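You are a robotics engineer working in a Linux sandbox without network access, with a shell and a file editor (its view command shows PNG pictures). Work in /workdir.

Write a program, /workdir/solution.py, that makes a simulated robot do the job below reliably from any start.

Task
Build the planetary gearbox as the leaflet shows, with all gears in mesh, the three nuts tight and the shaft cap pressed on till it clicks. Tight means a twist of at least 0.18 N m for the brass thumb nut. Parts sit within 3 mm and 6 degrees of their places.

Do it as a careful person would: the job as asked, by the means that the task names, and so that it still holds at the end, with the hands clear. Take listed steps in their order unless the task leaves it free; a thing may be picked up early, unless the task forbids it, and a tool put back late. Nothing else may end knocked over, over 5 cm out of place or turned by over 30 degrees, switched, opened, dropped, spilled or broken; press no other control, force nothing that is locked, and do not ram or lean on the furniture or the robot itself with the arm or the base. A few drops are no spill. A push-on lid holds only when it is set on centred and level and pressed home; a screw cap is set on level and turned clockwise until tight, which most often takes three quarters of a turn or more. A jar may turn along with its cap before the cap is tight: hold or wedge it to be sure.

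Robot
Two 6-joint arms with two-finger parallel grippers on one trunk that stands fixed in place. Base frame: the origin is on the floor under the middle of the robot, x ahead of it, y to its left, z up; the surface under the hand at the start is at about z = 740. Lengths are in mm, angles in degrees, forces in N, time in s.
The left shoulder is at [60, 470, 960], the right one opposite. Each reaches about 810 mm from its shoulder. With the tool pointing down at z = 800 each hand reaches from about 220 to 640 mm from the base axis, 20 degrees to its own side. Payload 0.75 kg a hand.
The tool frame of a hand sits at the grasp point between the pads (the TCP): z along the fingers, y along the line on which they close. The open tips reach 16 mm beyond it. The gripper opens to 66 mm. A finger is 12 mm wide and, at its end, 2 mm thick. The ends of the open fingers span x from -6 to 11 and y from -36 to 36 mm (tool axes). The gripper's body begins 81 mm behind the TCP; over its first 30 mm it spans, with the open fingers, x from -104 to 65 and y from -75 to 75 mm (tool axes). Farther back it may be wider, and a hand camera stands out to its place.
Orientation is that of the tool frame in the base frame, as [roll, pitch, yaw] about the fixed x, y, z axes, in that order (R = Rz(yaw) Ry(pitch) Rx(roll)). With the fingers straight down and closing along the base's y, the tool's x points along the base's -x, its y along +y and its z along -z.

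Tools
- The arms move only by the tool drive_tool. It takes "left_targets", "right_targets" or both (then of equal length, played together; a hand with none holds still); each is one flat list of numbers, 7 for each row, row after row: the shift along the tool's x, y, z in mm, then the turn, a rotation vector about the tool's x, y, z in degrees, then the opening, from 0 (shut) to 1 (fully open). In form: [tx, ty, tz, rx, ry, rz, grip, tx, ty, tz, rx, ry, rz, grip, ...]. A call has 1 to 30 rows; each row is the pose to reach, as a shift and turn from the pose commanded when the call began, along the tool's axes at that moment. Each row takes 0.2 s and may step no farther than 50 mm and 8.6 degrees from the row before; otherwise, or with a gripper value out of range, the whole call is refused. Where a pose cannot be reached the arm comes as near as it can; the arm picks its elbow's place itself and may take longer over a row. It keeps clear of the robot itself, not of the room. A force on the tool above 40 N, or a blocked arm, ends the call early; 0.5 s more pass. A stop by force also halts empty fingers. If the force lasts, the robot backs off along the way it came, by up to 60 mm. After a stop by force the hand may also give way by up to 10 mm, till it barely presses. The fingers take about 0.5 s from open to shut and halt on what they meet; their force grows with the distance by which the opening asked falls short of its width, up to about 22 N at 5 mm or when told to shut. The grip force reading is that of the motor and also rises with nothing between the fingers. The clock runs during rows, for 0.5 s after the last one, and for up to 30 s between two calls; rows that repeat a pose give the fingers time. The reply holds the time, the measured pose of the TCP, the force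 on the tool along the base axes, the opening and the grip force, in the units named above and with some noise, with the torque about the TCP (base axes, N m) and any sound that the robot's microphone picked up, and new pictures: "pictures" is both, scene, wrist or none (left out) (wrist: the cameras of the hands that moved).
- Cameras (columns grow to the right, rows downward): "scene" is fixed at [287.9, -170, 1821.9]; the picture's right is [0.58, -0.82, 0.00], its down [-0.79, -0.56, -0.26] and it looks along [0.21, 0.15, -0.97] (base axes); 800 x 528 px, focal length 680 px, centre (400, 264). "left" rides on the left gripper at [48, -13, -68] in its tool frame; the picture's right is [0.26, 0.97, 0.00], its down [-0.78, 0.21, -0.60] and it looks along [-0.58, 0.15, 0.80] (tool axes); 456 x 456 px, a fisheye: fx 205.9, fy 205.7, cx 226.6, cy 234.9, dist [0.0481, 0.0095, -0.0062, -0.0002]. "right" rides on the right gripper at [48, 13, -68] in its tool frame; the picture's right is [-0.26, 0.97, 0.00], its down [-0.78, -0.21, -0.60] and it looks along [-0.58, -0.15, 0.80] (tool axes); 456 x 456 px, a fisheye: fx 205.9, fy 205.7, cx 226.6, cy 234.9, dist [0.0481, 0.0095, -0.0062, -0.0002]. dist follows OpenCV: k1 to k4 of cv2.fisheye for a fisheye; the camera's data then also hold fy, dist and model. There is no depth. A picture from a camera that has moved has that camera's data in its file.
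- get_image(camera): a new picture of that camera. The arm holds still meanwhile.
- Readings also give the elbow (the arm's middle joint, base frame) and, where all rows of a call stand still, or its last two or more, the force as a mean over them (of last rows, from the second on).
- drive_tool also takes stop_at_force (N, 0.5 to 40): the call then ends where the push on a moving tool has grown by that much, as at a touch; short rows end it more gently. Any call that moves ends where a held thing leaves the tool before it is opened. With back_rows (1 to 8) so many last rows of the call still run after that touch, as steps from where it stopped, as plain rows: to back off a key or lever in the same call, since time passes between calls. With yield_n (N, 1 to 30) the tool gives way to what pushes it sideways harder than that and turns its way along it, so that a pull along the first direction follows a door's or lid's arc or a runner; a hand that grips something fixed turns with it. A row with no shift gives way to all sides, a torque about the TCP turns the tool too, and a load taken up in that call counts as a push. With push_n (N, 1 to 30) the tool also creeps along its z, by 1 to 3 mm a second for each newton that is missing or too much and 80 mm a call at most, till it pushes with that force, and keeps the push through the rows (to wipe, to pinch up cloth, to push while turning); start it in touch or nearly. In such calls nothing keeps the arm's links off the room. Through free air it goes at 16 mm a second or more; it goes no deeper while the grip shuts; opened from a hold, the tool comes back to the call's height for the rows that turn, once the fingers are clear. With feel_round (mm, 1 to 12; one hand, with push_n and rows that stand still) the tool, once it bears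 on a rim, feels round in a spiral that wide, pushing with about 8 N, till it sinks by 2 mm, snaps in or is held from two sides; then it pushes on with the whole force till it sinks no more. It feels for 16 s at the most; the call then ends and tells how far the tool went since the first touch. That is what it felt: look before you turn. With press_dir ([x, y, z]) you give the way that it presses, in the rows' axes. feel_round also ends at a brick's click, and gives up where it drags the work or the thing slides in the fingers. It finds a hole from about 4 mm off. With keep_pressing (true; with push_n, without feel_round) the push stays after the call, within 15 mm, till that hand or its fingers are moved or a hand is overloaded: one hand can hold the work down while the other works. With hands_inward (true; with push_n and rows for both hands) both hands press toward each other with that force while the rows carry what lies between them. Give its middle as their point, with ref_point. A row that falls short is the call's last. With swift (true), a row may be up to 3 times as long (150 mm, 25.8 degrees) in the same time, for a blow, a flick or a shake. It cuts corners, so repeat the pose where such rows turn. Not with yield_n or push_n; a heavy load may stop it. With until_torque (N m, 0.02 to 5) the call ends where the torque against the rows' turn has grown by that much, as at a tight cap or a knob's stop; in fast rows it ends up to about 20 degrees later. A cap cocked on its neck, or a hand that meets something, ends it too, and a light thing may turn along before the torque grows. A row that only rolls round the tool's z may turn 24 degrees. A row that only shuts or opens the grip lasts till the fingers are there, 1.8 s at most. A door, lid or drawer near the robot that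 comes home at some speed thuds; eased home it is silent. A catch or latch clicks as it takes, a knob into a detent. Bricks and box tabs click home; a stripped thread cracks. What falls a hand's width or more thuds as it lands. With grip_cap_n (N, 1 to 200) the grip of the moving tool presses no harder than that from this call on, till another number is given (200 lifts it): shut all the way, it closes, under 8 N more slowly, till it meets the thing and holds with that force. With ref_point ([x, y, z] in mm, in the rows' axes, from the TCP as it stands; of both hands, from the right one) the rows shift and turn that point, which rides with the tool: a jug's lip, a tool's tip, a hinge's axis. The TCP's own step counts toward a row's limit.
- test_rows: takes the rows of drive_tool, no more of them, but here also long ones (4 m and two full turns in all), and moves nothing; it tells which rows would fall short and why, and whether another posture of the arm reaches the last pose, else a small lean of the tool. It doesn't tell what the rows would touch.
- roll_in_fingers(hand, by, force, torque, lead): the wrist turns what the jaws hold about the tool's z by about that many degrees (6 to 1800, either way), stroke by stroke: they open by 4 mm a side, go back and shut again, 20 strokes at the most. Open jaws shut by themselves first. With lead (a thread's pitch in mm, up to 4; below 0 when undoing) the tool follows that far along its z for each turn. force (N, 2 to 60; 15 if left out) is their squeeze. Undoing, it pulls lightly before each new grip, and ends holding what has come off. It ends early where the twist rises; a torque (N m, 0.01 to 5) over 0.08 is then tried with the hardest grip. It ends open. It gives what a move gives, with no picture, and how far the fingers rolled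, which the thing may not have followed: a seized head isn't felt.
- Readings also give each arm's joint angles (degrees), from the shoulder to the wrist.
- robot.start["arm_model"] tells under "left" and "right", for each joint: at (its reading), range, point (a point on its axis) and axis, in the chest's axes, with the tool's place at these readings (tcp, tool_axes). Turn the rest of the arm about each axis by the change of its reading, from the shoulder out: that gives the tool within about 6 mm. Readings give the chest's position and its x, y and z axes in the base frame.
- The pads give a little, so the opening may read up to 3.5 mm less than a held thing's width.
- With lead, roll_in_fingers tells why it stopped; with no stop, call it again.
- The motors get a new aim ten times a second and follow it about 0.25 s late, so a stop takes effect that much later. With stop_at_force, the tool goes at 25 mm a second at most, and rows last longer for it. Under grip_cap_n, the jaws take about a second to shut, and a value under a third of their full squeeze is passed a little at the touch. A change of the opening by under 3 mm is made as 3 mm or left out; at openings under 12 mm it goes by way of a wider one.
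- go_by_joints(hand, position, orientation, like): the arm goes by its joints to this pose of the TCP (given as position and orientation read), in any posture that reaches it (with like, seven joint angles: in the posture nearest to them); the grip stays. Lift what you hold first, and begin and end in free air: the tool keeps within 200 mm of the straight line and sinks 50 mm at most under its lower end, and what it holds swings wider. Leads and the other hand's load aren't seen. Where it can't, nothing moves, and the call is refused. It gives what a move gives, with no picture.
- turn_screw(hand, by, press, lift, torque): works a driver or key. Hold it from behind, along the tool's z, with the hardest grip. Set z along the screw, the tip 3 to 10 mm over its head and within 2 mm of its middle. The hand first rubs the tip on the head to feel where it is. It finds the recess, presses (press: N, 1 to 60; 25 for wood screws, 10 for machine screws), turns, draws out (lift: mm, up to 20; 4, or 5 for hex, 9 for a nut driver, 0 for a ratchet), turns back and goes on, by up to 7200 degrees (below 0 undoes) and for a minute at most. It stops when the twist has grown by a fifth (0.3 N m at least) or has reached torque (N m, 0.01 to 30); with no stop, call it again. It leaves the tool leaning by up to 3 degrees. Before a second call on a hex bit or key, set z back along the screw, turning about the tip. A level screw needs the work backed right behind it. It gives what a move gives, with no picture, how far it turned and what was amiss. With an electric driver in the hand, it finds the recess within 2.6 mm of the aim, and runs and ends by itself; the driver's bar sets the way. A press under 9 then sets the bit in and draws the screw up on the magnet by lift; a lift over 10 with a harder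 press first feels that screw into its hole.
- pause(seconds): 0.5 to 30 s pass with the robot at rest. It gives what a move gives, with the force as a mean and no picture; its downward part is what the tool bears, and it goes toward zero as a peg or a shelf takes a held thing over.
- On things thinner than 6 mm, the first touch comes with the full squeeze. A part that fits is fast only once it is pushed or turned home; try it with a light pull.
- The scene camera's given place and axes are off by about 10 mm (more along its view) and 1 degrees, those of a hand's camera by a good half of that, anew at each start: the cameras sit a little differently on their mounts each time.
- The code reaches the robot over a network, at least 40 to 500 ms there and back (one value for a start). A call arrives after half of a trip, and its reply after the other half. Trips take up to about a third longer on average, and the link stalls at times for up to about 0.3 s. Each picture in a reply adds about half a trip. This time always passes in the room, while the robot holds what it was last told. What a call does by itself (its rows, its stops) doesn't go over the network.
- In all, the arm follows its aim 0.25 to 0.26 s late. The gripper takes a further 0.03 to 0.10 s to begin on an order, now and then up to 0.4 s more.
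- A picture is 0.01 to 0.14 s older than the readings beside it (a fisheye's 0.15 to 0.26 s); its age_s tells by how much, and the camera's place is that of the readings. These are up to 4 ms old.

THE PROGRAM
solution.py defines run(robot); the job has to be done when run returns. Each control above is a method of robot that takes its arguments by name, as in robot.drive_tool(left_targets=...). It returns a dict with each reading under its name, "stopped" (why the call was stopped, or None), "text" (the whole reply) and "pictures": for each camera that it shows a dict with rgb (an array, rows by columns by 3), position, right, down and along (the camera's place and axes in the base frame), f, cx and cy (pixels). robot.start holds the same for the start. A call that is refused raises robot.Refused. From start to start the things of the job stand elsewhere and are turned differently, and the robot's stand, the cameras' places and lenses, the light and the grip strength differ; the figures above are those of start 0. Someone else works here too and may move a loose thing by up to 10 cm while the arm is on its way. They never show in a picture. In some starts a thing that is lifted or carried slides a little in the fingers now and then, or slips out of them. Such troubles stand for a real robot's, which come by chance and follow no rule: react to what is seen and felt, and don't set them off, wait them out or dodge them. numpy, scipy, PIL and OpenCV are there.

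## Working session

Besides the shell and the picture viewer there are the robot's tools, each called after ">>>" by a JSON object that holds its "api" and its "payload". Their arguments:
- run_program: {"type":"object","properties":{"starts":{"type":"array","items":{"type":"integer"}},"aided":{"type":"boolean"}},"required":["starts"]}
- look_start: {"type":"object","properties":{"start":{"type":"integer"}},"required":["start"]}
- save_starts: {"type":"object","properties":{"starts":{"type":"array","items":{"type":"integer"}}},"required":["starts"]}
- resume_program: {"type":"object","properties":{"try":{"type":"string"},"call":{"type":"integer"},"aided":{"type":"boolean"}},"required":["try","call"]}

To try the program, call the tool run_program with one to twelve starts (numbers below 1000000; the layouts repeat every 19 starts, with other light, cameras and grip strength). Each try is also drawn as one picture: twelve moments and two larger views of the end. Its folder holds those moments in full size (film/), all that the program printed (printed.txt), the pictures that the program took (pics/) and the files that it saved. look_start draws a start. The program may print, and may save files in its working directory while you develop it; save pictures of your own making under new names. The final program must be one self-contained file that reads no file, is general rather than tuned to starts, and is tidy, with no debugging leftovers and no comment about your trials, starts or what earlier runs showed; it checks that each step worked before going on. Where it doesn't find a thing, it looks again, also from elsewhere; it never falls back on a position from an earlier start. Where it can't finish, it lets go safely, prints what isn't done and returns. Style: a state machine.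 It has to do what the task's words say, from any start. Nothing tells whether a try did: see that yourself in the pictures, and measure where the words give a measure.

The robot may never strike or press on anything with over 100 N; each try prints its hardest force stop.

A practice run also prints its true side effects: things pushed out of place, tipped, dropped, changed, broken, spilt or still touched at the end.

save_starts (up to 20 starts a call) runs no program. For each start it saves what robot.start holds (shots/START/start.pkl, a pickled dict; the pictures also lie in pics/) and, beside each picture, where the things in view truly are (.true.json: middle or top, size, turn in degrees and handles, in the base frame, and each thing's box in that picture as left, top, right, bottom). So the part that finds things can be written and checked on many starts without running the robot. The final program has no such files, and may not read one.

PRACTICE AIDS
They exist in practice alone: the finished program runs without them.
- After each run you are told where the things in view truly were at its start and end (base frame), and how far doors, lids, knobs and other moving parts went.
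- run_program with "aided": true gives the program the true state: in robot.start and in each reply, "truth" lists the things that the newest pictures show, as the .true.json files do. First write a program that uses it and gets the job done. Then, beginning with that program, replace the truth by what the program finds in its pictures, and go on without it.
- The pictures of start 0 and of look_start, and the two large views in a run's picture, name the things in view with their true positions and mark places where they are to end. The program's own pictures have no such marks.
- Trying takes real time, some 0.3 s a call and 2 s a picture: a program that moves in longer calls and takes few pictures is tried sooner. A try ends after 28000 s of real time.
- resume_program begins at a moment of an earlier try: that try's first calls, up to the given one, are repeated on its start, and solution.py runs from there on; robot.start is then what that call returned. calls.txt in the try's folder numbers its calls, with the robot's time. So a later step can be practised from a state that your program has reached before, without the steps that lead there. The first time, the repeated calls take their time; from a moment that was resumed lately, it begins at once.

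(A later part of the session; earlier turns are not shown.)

View /workdir/v/a.png

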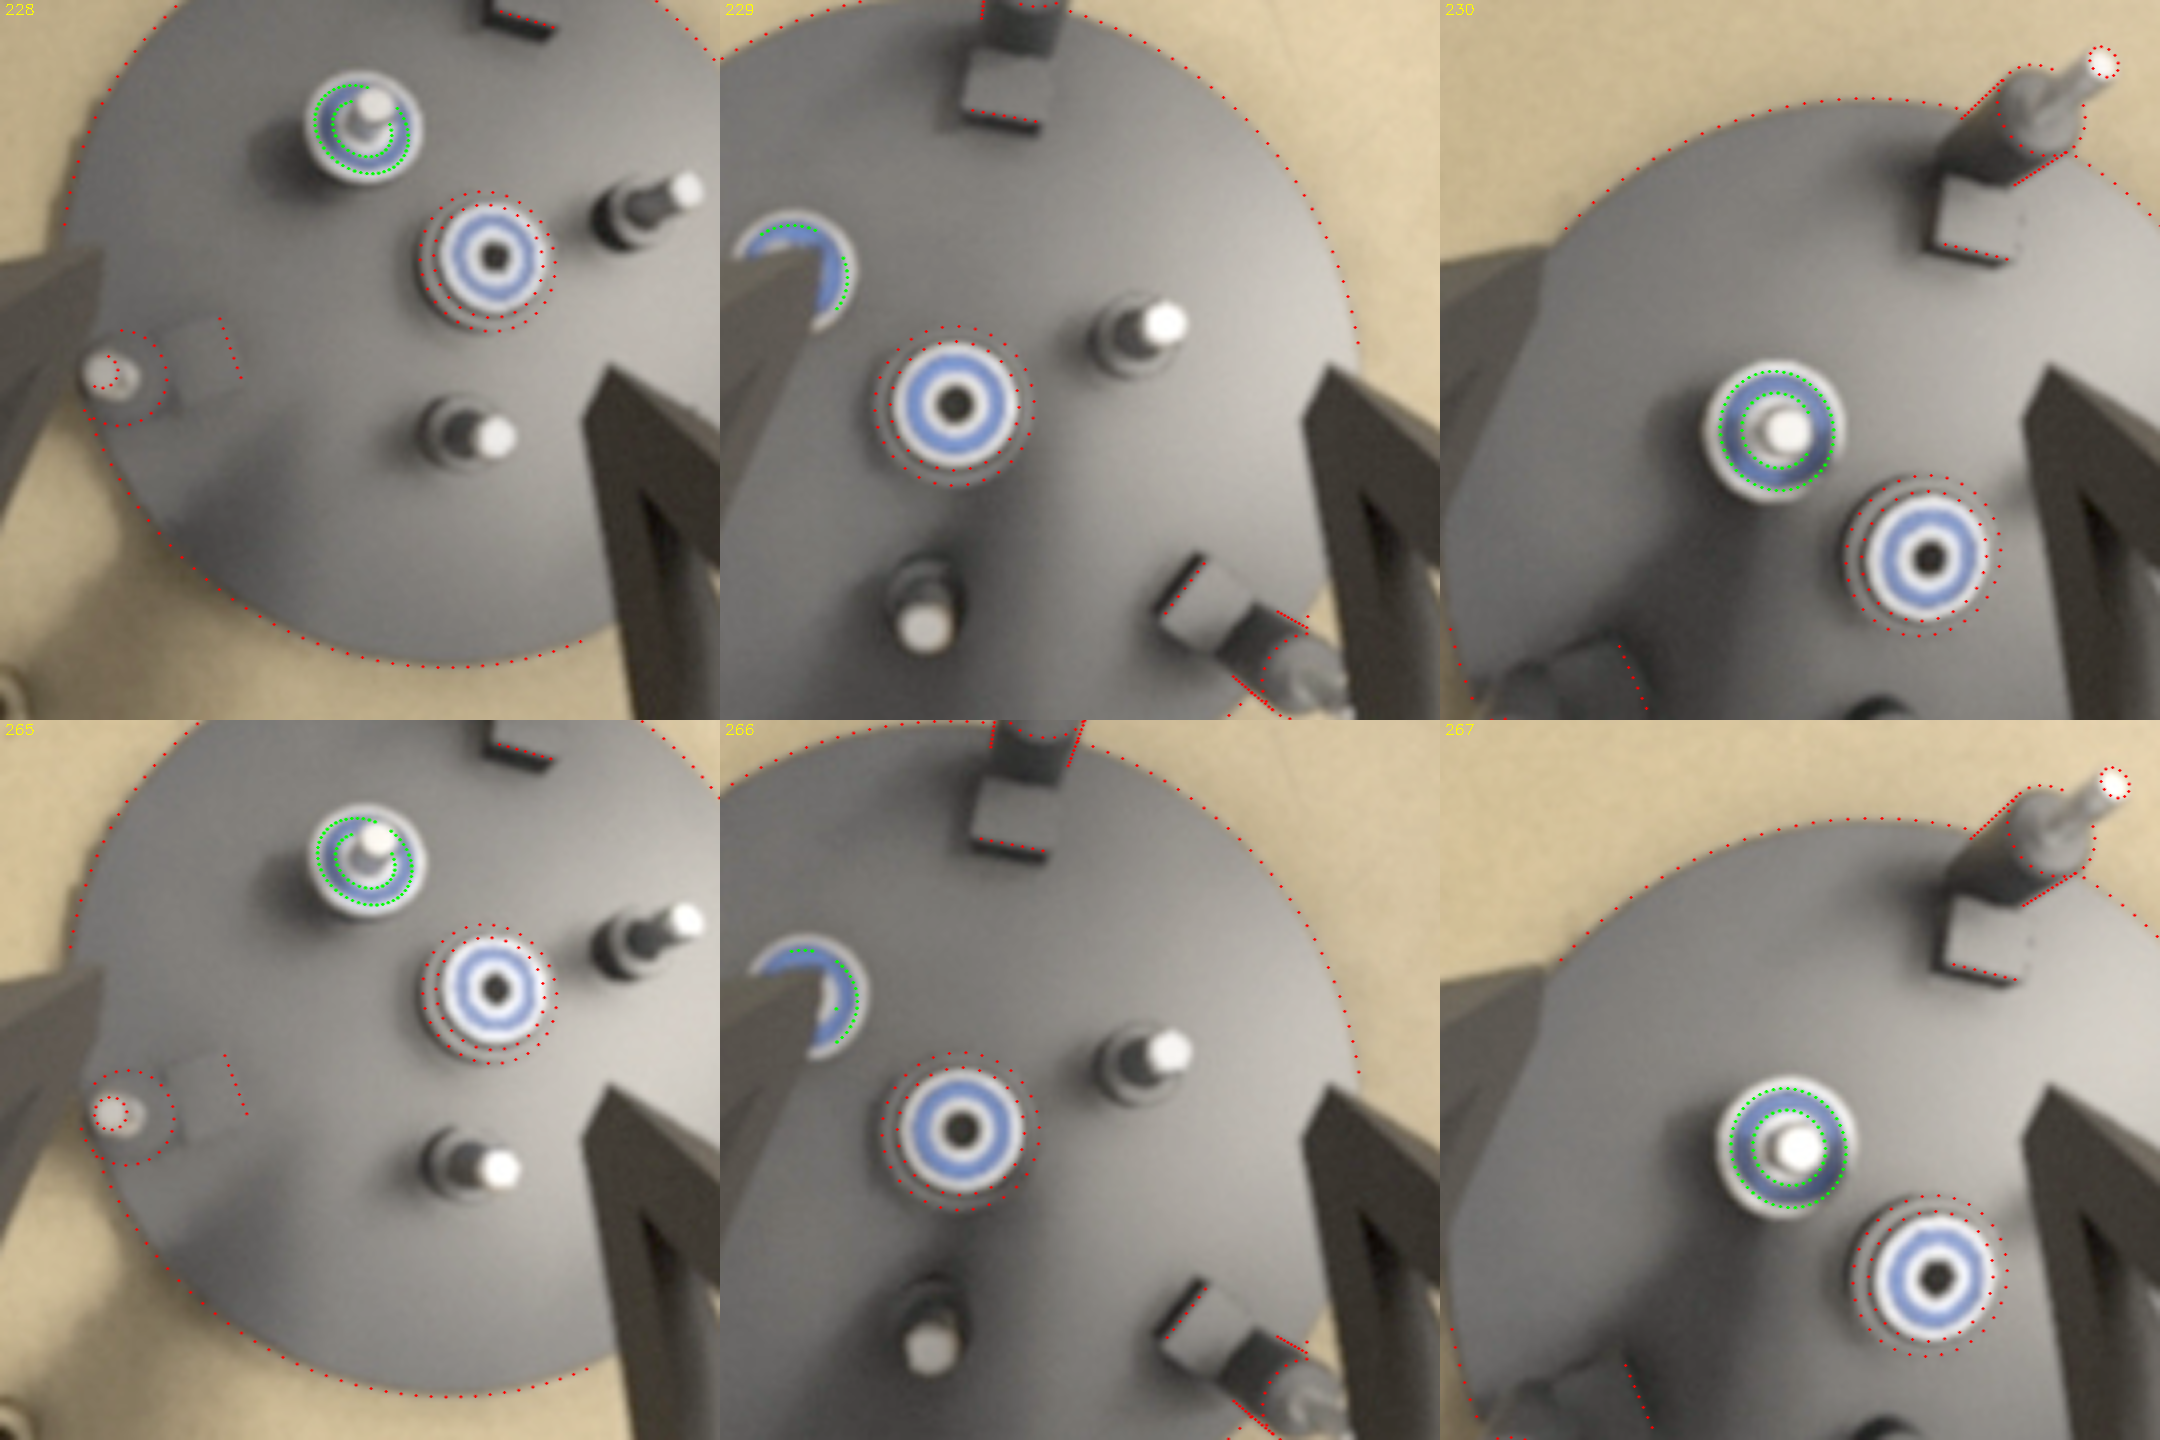

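```bash
cd /workdir; wc -l src/*.py; cat src/z_run.py
```

```text
   158 src/a_geom.py
   354 src/b_vision.py
   260 src/c_parts.py
   348 src/d_arm.py
   161 src/e_plan.py
   173 src/f_survey.py
   218 src/g_work.py
   114 src/h_skills.py
   520 src/z_run.py
  2306 total


# --------------------------------------------------------------------------------------
# The state machine. Each state does one step, checks it and returns the next state.
# --------------------------------------------------------------------------------------
SETBACKS_PER_SEAT = 14
SLIDES = (0, 0, 0), (-4, 0, 0), (4, 0, 0), (0, 0, -5), (0, 0, -10)


class Job:
    def __init__(self, robot):
        self.robot, self.work = robot, Work()
        self.hands = [Hand(robot, "left"), Hand(robot, "right")]
        self.hands[0].partner, self.hands[1].partner = self.hands[::-1]
        self.step, self.setbacks, self.tries = 0, 0, collections.Counter()
        self.part = self.carry = self.hand = None
        self.calibrated, self.doubts = False, []

    @property
    def seat(self):
        return SEATS[self.step]

    @property
    def first_turn(self):
        return FIRST_TURN * (self.seat.kind is NUT)

    @property
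    def load(self):
        return apply(self.carry.held, self.part.kind.outline) if self.holding() else NO_LOAD

    def run(self, state):
        while state:
            note('==', state.__name__, self.step, self.hand and self.hand.side, 't', self.hands[0].reply['t'])  # dev
            dev_hook(self, state)  # dev
            try:
                state = state()
            except (Trouble, self.robot.Refused) as trouble:
                state = self.setback(trouble, self.recover)

    def setback(self, reason, state):
        """Count something that went wrong; go on with this state unless it has been too much."""
        print(f"{self.seat.kind.name}: {reason}")
        note('!!', reason)  # dev
        self.setbacks += 1
        return state if self.setbacks <= SETBACKS_PER_SEAT else self.give_up if self.setbacks <= SETBACKS_PER_SEAT + 3 else self.report

    # ----- helpers

    def count(self, what):
        """How often this has happened at the present seat, this time included."""
        self.tries[what] += 1
        return self.tries[what]

    def nearest_hand(self, place):
        return min(self.hands, key=lambda hand: length(place - hand.shoulder[:3, 3]))

    def use(self, hand):
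        """Make this the working hand, with the other one out of its way."""
        self.hand = hand
        self.park(hand.partner)

    def park(self, hand):
        if length(hand.tool[:3, 3] - hand.park_pose()[:3, 3]) > 40:
            hand.travel(hand.park_pose(), self.work.drums())

    def plan(self, part, relay=True):
        work = self.work
        for drums in (np.vstack([work.drums(part), work.pegs, work.edges]), work.drums(part)):
            carry = plan_carry(self.hands, part, work.goals(self.seat), drums, self.first_turn, work.rests(part, self.hands) if relay else ())
            if carry and carry.cost < NO_WAY_COST:
                break
        return carry

    def views(self, place, side):
        """Three close pictures of a place with open fingers, the last from straight above."""
        hand = self.hand
        hand.opening = FULL_GAP
        tool = hand.view_pose(place, place[2] + 36, -20.0 * side * hand.sign)
        ahead = ahead_of(tool)
        return [hand.peek(hand.within_reach(shifted(tool, shift)), self.work.drums())
                for shift in (22 * UP - 55 * ahead, 10 * UP - 20 * ahead + 40 * side * np.cross(UP, ahead), ORIGIN)]

    def see_loose(self, shot):
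        """Refit the part that the open fingers are above."""
        part = self.part
        fit = fit_shape([shot], part.kind.shape, part.frame, (0.01, 0.01, 2, 2, 2, 0.3), others=self.work.solids(part))
        shot.marks.append((part.kind.shape, fit.frame))  # dev
        note('  near', twist_between(part.frame, fit.frame)[2:], fit.share, fit.count, 'tool', apply(inverse(part.frame), apply(shot.tool, CORNER)) - apply(self.carry.hold.tool, CORNER))  # dev
        if fit.share < 0.35:
            raise Trouble("it is not between the fingers")
        part.frame = fit.frame

    def see_held(self, shot):
        """Refit where the part sits in the fingers; return whether it was seen there."""
        kind, carry, tool = self.part.kind, self.carry, shot.tool
        frame, pivot = tool @ carry.held, pose(carry.hold.point, about_z(carry.hold.azimuth))
        tilt = min(4.0, (kind.radius / 14) ** 2)
        spread = min(tilt, 1.5), 1.3 * tilt, 4, 3, 0.3, 3
        fit = fit_shape([shot], kind.shape, frame, spread, expected=tool @ carry.taken, pivot=pivot)
        if fit.share < 0.7:
            starts = [start for angle in ((0, -9, 9) if kind.radius > 15 else (0,)) for slide in SLIDES
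                      for start in tooth_phases(kind, frame @ pivot @ pose(slide, about_y(angle)) @ inverse(pivot))]
            slid = best_of(fit_shape([shot], kind.shape, start, spread, (6, 4, 2.5, 1.5, 1.5), pivot=pivot) for start in starts)
            if slid.count > 1.15 * fit.count + 5 and slid.share > 0.4:
                fit, carry.taken = slid, inverse(tool) @ slid.frame
        if fit.share > 0.4:
            carry.held = inverse(tool) @ fit.frame
        self.part.frame = tool @ carry.held
        shot.marks.append((kind.shape, fit.frame))  # dev
        note('  in hand', twist_between(np.eye(4), self.carry.hold.tool @ self.carry.held), fit.share, fit.count)  # dev
        return fit.share > 0.4

    def holding(self):
        return self.carry is not None and self.carry.hand.opening == 0 and -6 < self.carry.hand.gap - self.carry.hold.width < 3.5

    def let_go(self):
        hand = self.hand
        self.part.frame = hand.tool @ self.carry.held
        hand.grip(self.carry.hold.width + LEAVING_ROOM)
        self.carry, self.part.failed_grips = None, []
        hand.move(raised(hand.tool, 10), hand.lifted(hand.tool, 25), pace=10)

    # ----- states

    def calibrate(self):
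        for hand in self.hands:
            hand.face_ahead()
            hand.move(hand.park_pose(), pace=45)
        for hand in self.hands:
            calibrate(hand, self.setbacks)
            hand.move(raised(hand.tool, 60), hand.park_pose(), pace=45)
        left, right = (hand.from_robot((500, 0, 750)) for hand in self.hands)
        if length((left - right)[:2]) > 45:
            raise Trouble("the two cameras place the base differently")
        self.calibrated = True
        return self.survey

    def survey(self):
        """Look over the whole worktop and list the loose parts."""
        shots, work = [], self.work
        if self.count("survey") % 2 == 0:
            work.decoys = NO_DRUMS
        for hand in self.hands:
            self.use(hand)
            hand.opening = FULL_GAP
            for x, y in SURVEY_SPOTS:
                place = work.base[:3, 3] + about_z(yaw_of(hand.shoulder)) @ (x, hand.sign * y, 0) + 12 * self.setbacks * toward(110.0 * self.setbacks)
                shots.append(hand.peek(hand.view_pose(place, 125), work.drums()))
        work.take_stock(shots)
        return self.choose

    def choose(self):
        """Pick the loose part that is handiest for the next seat."""
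        parts = self.work.loose(self.seat.kind)
        if not parts:
            return self.setback("none is in sight", self.survey)
        carries = [self.plan(part, relay=False) for part in parts]
        self.part = parts[np.argmin([(carry.cost if carry else NO_WAY_COST) + length(part.place) / 100 for part, carry in zip(parts, carries)])]
        return self.locate

    def locate(self):
        """Measure the part from close by, with the hand that is to take it."""
        part, work = self.part, self.work
        carry = self.plan(part)
        hand = carry.hand if carry else self.nearest_hand(part.place)
        self.use(hand)
        shots = self.views(part.place, np.sign(hand.joints_for(part.frame @ carry.hold.tool)[5]) if carry else hand.side_of_wrist)
        found = work.look_for(part, shots, 130)
        if not found:
            return self.setback("it is not where it was", self.search)
        score, rough = max(found, key=lambda pair: pair[0] - length((pair[1][:3, 3] - part.middle)[:2]) / 250)
        note('  sighted', score, rough[:3, 3])  # dev
        if length((rough[:3, 3] - part.middle)[:2]) > 22:
            if score < 0.3:
                return self.setback("it is not where it was", self.search)
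            part.frame = rough
            return self.setback("it has been moved", self.locate)
        fit = measure(part.kind, shots, shifted(rough, max(0, part.place[2] - rough[2, 3] - 8) * UP), work.solids(part))
        for shot in shots:  # dev
            shot.marks.append((part.kind.shape, fit.frame))  # dev
        note('  measured', fit.frame[:3, 3], 'lean', lean_of(fit.frame), 'yaw', yaw_of(fit.frame), fit.share, fit.count)  # dev
        if fit.share < 0.45:
            if fit.share < 0.38 or self.count("unclear") % 2 == 0:
                work.decoys = np.vstack([work.decoys, (*rough[:3, 3], 10.0)])
            return self.setback("its edges do not show clearly", self.search)
        part.frame = fit.frame
        self.carry = self.plan(part)
        if self.carry is None:
            return self.setback("neither hand can take it", self.search)
        return self.locate if self.carry.hand is not hand and self.count("other hand") % 2 else self.take

    def search(self):
        """Look round the place where the part was last known, from higher up."""
        part, work = self.part, self.work
        self.use(self.nearest_hand(part.place))
        hand = self.hand
        hand.opening, self.carry = FULL_GAP, None
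        shots = [hand.peek(hand.view_pose(part.place + 70 * toward(hand.bearing_to(part.place) + angle + 25 * self.setbacks), 140), work.drums(part))
                 for angle in (180, 70, -70)]
        found = work.look_for(part, shots, 220)
        note('  search', *['%.2f@%d,%d' % (score, *frame[:2, 3]) for score, frame in found[:3]])  # dev
        searches, spares = self.count("search"), work.spares[part.kind]
        if spares and spares[0][0] > max([score for score, _ in found], default=0) and not part.carried:
            found = [spares.pop(0)]
        if found and found[0][0] > 0.22 and searches % 3:
            part.frame = found[0][1]
            return self.locate
        return self.check if self.tries["at seat"] and searches % 2 else self.survey

    def take(self):
        part, carry, work = self.part, self.carry, self.work
        self.use(carry.hand)
        hand, kind = self.hand, part.kind
        note('  carry', hand.side, carry.cost, 'relay' * carry.relay, carry.goal[:3, 3].round(), 'lean', carry.hold.lean, 'width', carry.hold.width,  # dev
             hand.joints_for(part.frame @ carry.hold.tool).round(), hand.joints_for(carry.goal @ carry.hold.tool).round())  # dev
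        hand.opening = min(FULL_GAP, carry.hold.width + TAKING_ROOM)
        part.failed_grips.append((part.frame @ carry.hold.tool)[:3, 1])
        top = part.drums[:, 2].max() - apply(part.frame @ carry.hold.tool, CORNER)[2]
        self.see_loose(hand.travel(raised(part.frame @ carry.hold.tool, np.clip(top, 9, 40) + 16), work.drums(), look=True))
        for attempt in range(2):
            if attempt:
                hand.move(raised(hand.tool, 10), raised(hand.tool, 25), pace=12)
            self.see_loose(hand.move(raised(part.frame @ carry.hold.tool, 11), pace=12, look=True))
            above = hand.settle(CORNER, apply(part.frame @ carry.hold.tool, CORNER))
            note('  beside', above)  # dev
            if abs(above) < 1.8:
                break
        if above > 3:
            raise Trouble("the fingers do not get down beside it")
        hand.grip(0)
        carry.held = carry.taken = inverse(hand.tool) @ part.frame
        carry.held[1, 3] -= apply(carry.held, carry.hold.point)[1]
        note('  gripped', above, hand.gap)  # dev
        if not self.holding():
            raise Trouble("the fingers have not got it")
        self.tries["at seat"], carry.source, part.carried = 0, part.frame, True
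        hand.move(raised(hand.tool, 8), hand.lifted(hand.tool, 25), pace=8)
        self.see_held(hand.move(hand.lifted(hand.tool, 15), look=True))
        if not self.holding():
            raise Trouble("it has slipped out of the fingers")
        return self.lay_down if carry.relay else self.hover

    def lay_down(self):
        """Stand the part on a bare patch, to take it again with another hold or the other hand."""
        hand, carry, part = self.hand, self.carry, self.part
        self.see_held(hand.travel(raised(carry.goal @ inverse(carry.held), 30), self.work.drums(part), self.load, look=True))
        tool = carry.goal @ inverse(carry.held)
        hand.move(raised(tool, 12), pace=12)
        foot = apply(carry.held, -part.kind.depth / 2 * UP)
        above = hand.settle(foot, apply(tool, foot), BOARD - TABLE + 5)
        note('  laid', above)  # dev
        self.let_go()
        return self.locate if self.count("laid down") < 3 else self.setback("it had to be laid down once more", self.locate)

    def put_aside(self):
        """Find a place for a part that sits badly in the fingers."""
        hand, carry, drums = self.hand, self.carry, self.work.drums(self.part)
        ways = [way_to_leave(hand, inverse(carry.held), carry.hold.width, frames, drums, hand.side_of_wrist)
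                for frames in self.work.rests(self.part, self.hands)]
        carry.goal = min([way for way in ways if way[1] is not None], key=lambda way: way[0], default=(0, carry.source))[1]
        carry.relay = True
        return self.lay_down

    def hover(self):
        """Bring the part over its seat, and measure both."""
        hand, carry, part, seat, work = self.hand, self.carry, self.part, self.seat, self.work
        goal = way_to_leave(hand, inverse(carry.held), carry.hold.width, work.goals(seat), work.drums(part), hand.side_of_wrist, self.first_turn)[1]
        if goal is None:
            return self.setback("it cannot be seated as it is held", self.put_aside)
        carry.goal = goal
        tool = self.over_seat(seat.rim + 22)
        shot = hand.peek(shifted(tool, -min(28, part.kind.radius + 12) * ahead_of(tool)), work.drums(part), self.load)
        self.see_held(shot)
        if not work.anchor(shot):
            return self.setback("the base is not where it was", self.find_base)
        work.follow([shot])
        if not np.isfinite(hand.strain(self.over_seat(seat.rim))):
            return self.setback("it has shifted in the fingers", self.hover)
        high = max(seat.rim + 18, (hand.tool @ carry.held)[2, 3] - work.seat_frames(seat)[1][2, 3])
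        hand.move(*(self.over_seat(rise) for rise in (high, (high + seat.rim + 18) / 2, seat.rim + 18)), pace=12)
        shot = hand.move(self.over_seat(seat.rim + 7), pace=10, look=True)
        self.see_held(shot)
        work.anchor(shot, reaches=(6, 4, 2.5, 1.5, 1.5))
        return self.insert

    def over_seat(self, rise):
        """The tool's pose that holds the part so high over its seat, turned about as planned."""
        mouth = self.work.seat_frames(self.seat)[0]
        angle = yaw_of(self.carry.goal) - yaw_of(mouth)
        return raised(spun(mouth, angle - wrap(angle, self.seat.period or 0.5)), rise) @ inverse(self.carry.held)

    def find_base(self):
        """Look at the base from high up, in case it has been shifted or turned."""
        hand, work = self.hand, self.work
        self.use(hand)
        place = work.base[:3, 3] + 60 * toward(hand.bearing_to(ORIGIN) + 180 + 50 * self.setbacks)
        shot = hand.peek(hand.view_pose(place, 170), work.drums(self.part), self.load)
        if self.holding():
            self.see_held(shot)
        if not work.find_again(shot):
            return self.setback("the base is not in sight", self.find_base)
        if self.holding():
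            return self.hover
        return self.choose if self.part is None else self.tighten if self.part.seat and self.part.kind is NUT else self.check

    def insert(self):
        hand, carry, part, seat, work = self.hand, self.carry, self.part, self.seat, self.work
        mouth, bottom = (apply(frame, -part.kind.depth * UP) for frame in work.seat_frames(seat))
        pecks = self.count("peck")
        aside = 0.7 * (pecks > 2) * toward(110.0 * pecks)
        foot = apply(carry.held, -part.kind.depth * UP)
        off = apply(hand.tool, foot) - mouth
        if length(off[:2]) > 7 or off[2] < seat.rim:
            return self.setback("it is not above its seat", self.hover)
        rise = feel_in(hand, foot, mouth + aside, bottom, seat)
        if not self.holding():
            raise Trouble("it has slipped out of the fingers")
        if rise > seat.entered:
            hand.relax()
            hand.move(raised(hand.tool, 8), pace=8)
            if part.kind is CRANK and pecks > 1 and rise < 13:
                work.turn_sun(1)
            return self.hover if pecks % 4 else self.setback("it does not go in", self.put_aside)
        if self.first_turn:
            axis = pose(apply(hand.tool, foot))
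            hand.sweep([spun(axis, -angle) @ inverse(axis) @ hand.tool for angle in np.linspace(0, self.first_turn, 7)], 0.0)
        self.count("at seat")
        self.let_go()
        return self.check

    def check(self):
        """See that the part which was let go sits where it should."""
        part, seat, work, kind = self.part, self.seat, self.work, self.part.kind
        yaw = yaw_of(part.frame)
        shots = self.views(work.seat_frames(seat)[1][:3, 3], self.hand.side_of_wrist)
        if not work.align(shots, part):
            return self.setback("the base is not where it was", self.find_base)
        mouth, rest = work.seat_frames(seat)  # dev
        mouth = work.seat_frames(seat)[0]
        starts = [start for rise in np.arange(0, seat.rim + 3, 5.0) for start in tooth_phases(kind, pose(mouth[:3, 3] + rise * UP, about_z(yaw)))]
        fit = best_fit(shots, kind, starts, work.solids(part), min(3.0, (kind.radius / 14) ** 2), (5, 3, 2, 1.5, 1.5))
        if fit.share < 0.65 or not work.sits_right(seat, fit.frame):
            perched = measure(kind, shots, pose(mouth[:3, 3] + (seat.rim / 2 + 2) * UP, about_z(yaw)), work.solids(part))
            fit = perched if perched.count > 1.15 * fit.count + 5 else fit
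        off = apply(inverse(rest), fit.frame[:3, 3])  # dev
        for shot in shots:  # dev
            shot.marks.append((kind.shape, fit.frame, work.solids(part)))  # dev
        note('  result', off, 'lean', lean_of(fit.frame), 'yaw', yaw_of(fit.frame), fit.share, fit.count)  # dev
        if fit.share < 0.4:
            return self.setback("it is not in its seat", self.search)
        part.frame = fit.frame
        if not work.sits_right(seat, fit.frame):
            self.carry = self.plan(part)
            return self.setback("it does not sit right", self.take if self.carry else self.locate)
        part.seat, part.frame = seat, pose(fit.frame[:3, 3], work.base[:3, :3] @ about_z(yaw_of(fit.frame) - yaw_of(work.base)))
        work.follow(shots)
        if kind is COVER:
            work.turn_sun(hex_turn(shots[-1], raised(work.seated(SUN)[0].frame, 30.5)))
        return self.tighten if kind is NUT else self.press_cap if kind is CAP else self.advance

    def advance(self):
        onward = self.find_base if self.seat.kind is NUT else self.choose
        self.step, self.setbacks, self.tries, self.part = self.step + 1, 0, collections.Counter(), None
        for hand in self.hands:
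            hand.heard = ""
        return onward if self.step < len(SEATS) else self.finish

    def tighten(self):
        """One hand presses on the rim of the base while the other runs the nut down and tightens it."""
        part, work = self.part, self.work
        cost, hand, swing, hold = self.plan_tightening()
        note('  strokes', hand.side, cost, swing[0], swing[1] - swing[2], hand.joints_for(nut_tool(part.place, swing[1], swing[0])).round(),  # dev
             'holder', apply(hold, CORNER).round(), hand.partner.joints_for(hold).round())  # dev
        self.use(hand)
        hand.opening = STROKE_GAP + 2
        strokes = Strokes(hand, part.place.copy(), *swing)
        self.see_nut(hand.peek(raised(strokes.start, 25), work.drums()), strokes)
        touch(hand.partner, hold, work.drums())
        hand.partner.press(CORNER, 12.0)
        self.see_nut(hand.move(raised(strokes.start, 12), pace=12, look=True), strokes)
        hand.settle(CORNER, apply(strokes.start, CORNER))
        if not strokes.rehearse():
            raise Trouble("the hand does not swing evenly about it")
        rise = self.run_down(strokes)
        for _ in range(12):
            strokes.turn(28)
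        tight = self.is_tight(strokes)
        hand.grip(STROKE_GAP)
        for each in self.hands:
            each.relax()
            each.move(raised(each.tool, 10), each.lifted(each.tool, 30), pace=12)
        note('  tightened', rise, tight)  # dev
        if rise < 1.5 and tight:
            return self.advance
        if self.count("not tight") < 3:
            return self.find_base
        fault = f"was not felt to reach {NUT_TORQUE} N m" if rise < 1.5 else "has not run down"
        self.doubts.append(f"nut {len(work.seated(NUT))} {fault}")
        return self.advance

    def plan_tightening(self):
        """(cost, the hand that turns the nut, its swing, the pose in which the other hand holds the base down)"""
        part, work, plans = self.part, self.work, []
        rim = [apply(work.base, 76 * toward(angle)) for angle in np.arange(0.0, 360.0, 10.0) if abs(wrap(angle, 120)) < 35]
        for hand in self.hands:
            cost, *swing = plan_strokes(hand, np.r_[part.place[:2], NUT_SEATED], work.drums(part))
            if np.isfinite(cost):
                swept = np.vstack([gripper_hull(tool, STROKE_GAP) for tool in Strokes(hand, part.place, *swing).tools()])
                hold_cost, hold = plan_touch(hand.partner, rim, work.drums()[1:], swept)
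                plans.append((cost + hold_cost / 2, hand, swing, hold))
        best = min(plans, key=lambda plan: plan[0], default=(np.inf,))
        if not np.isfinite(best[0]):
            raise Trouble("the hands cannot both get at the base")
        return best

    def see_nut(self, shot, strokes):
        """Refit the nut on its stud; return how high above its seat it is."""
        shifts = ORIGIN, *4 * toward(np.arange(0.0, 360.0, 60.0)), *8 * toward(np.arange(0.0, 360.0, 30.0))
        fit = best_of(fit_shape([shot], NUT.shape, pose(strokes.seen + shift), (0.01, 0.01, 0.01, 3, 3, 1.5), (7, 4, 2.5, 1.5))
                      for shift in shifts)
        shot.marks.append((NUT.shape, fit.frame))  # dev
        note('  nut', fit.frame[:3, 3], fit.share, fit.count)  # dev
        if fit.share < 0.4:
            raise Trouble("it is not seen on its stud")
        self.part.frame, strokes.seen = fit.frame, fit.frame[:3, 3].copy()
        return strokes.seen[2] - NUT_SEATED

    def run_down(self, strokes):
        """Turn the nut till the twist rises or it must have reached the cover; return how high above its seat it is."""
        span, twists = strokes.first - strokes.last, []
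        rise = strokes.seen[2] - NUT_SEATED
        for count in range(int((max(rise, 0) + 2.5) / THREAD_PITCH * 360 / span)):
            twist, shot = strokes.turn(look=count % 4 == 3)
            twists.append(twist)
            if shot:
                rise = self.see_nut(shot, strokes)
                if rise < 1.5 and len(twists) > 10 and min(twists[-3:]) > np.median(twists[:-3]) + 0.05:
                    break
        return rise

    def is_tight(self, strokes):
        """Whether a slow turn is stopped by the twist that the task asks for."""
        for _ in range(3):
            try:
                strokes.turn(28, until_torque=NUT_TORQUE)
            except Trouble as stop:
                note('  stop', stop)  # dev
                if "torque" not in str(stop):
                    raise
                return True
        return False

    def press_cap(self):
        """Press on the cap with shut fingers, harder and harder, till it clicks."""
        part, work = self.part, self.work
        if not self.clicked():
            plans = [(*plan_touch(hand, [part.place], work.drums(part)), hand) for hand in self.hands]
            _, tool, hand = min(plans, key=lambda plan: plan[0] + 2 * (plan[2] is not self.hand))
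            self.use(hand)
            touch(hand, tool, work.drums())
            for force in range(6, 27, 4):
                hand.press(CORNER, force)
                note('  pressed', force, hand.lift, hand.heard)  # dev
                if self.clicked():
                    break
            hand.relax()
            hand.move(hand.lifted(hand.tool, 25), pace=12)
        if self.clicked():
            return self.advance
        part.seat = None
        return self.setback("it has not clicked", self.check)

    def clicked(self):
        return any(sound in hand.heard for hand in self.hands for sound in ("snap", "click"))

    def recover(self):
        """After a stop: lift both hands clear, and go on from what they hold."""
        holding, below = self.holding(), self.hand and self.hand.tool[:2, 3]
        for hand in self.hands:
            if hand.tool[2, 3] < 120 or not self.calibrated:
                if hand is self.hand and not holding:
                    hand.grip(max(hand.opening, hand.gap + LEAVING_ROOM))
                hand.move(raised(hand.tool, 8), hand.lifted(hand.tool, 35), pace=12)
        if not self.calibrated:
            return self.calibrate
        if holding:
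            self.see_held(self.hand.grip(0, look=True))
            return self.put_aside if self.carry.relay else self.hover
        if self.part is None:
            return self.survey
        if self.part.seat:
            return self.find_base
        dropped, self.carry = self.carry and self.carry.source is not None, None
        if dropped:
            self.part.frame = pose(np.r_[below, BOARD + self.part.kind.depth])
        return self.check if self.tries["at seat"] else self.search if dropped else self.locate

    def give_up(self):
        """Lay down what is held, and take the hands away."""
        if self.holding():
            self.put_aside()()
        return self.finish

    def finish(self):
        for hand in self.hands:
            self.park(hand)
        return self.report

    def report(self):
        for seat in SEATS[self.step:]:
            print(f"Not done: the {seat.kind.name} at {np.round(seat.place[:2]).tolist()} on the base")
        for doubt in self.doubts:
            print("Unsure:", doubt)
        if self.step == len(SEATS):
            print("The gearbox is built.")


def run(robot):
    job = Job(robot)
    job.run(job.calibrate)
```

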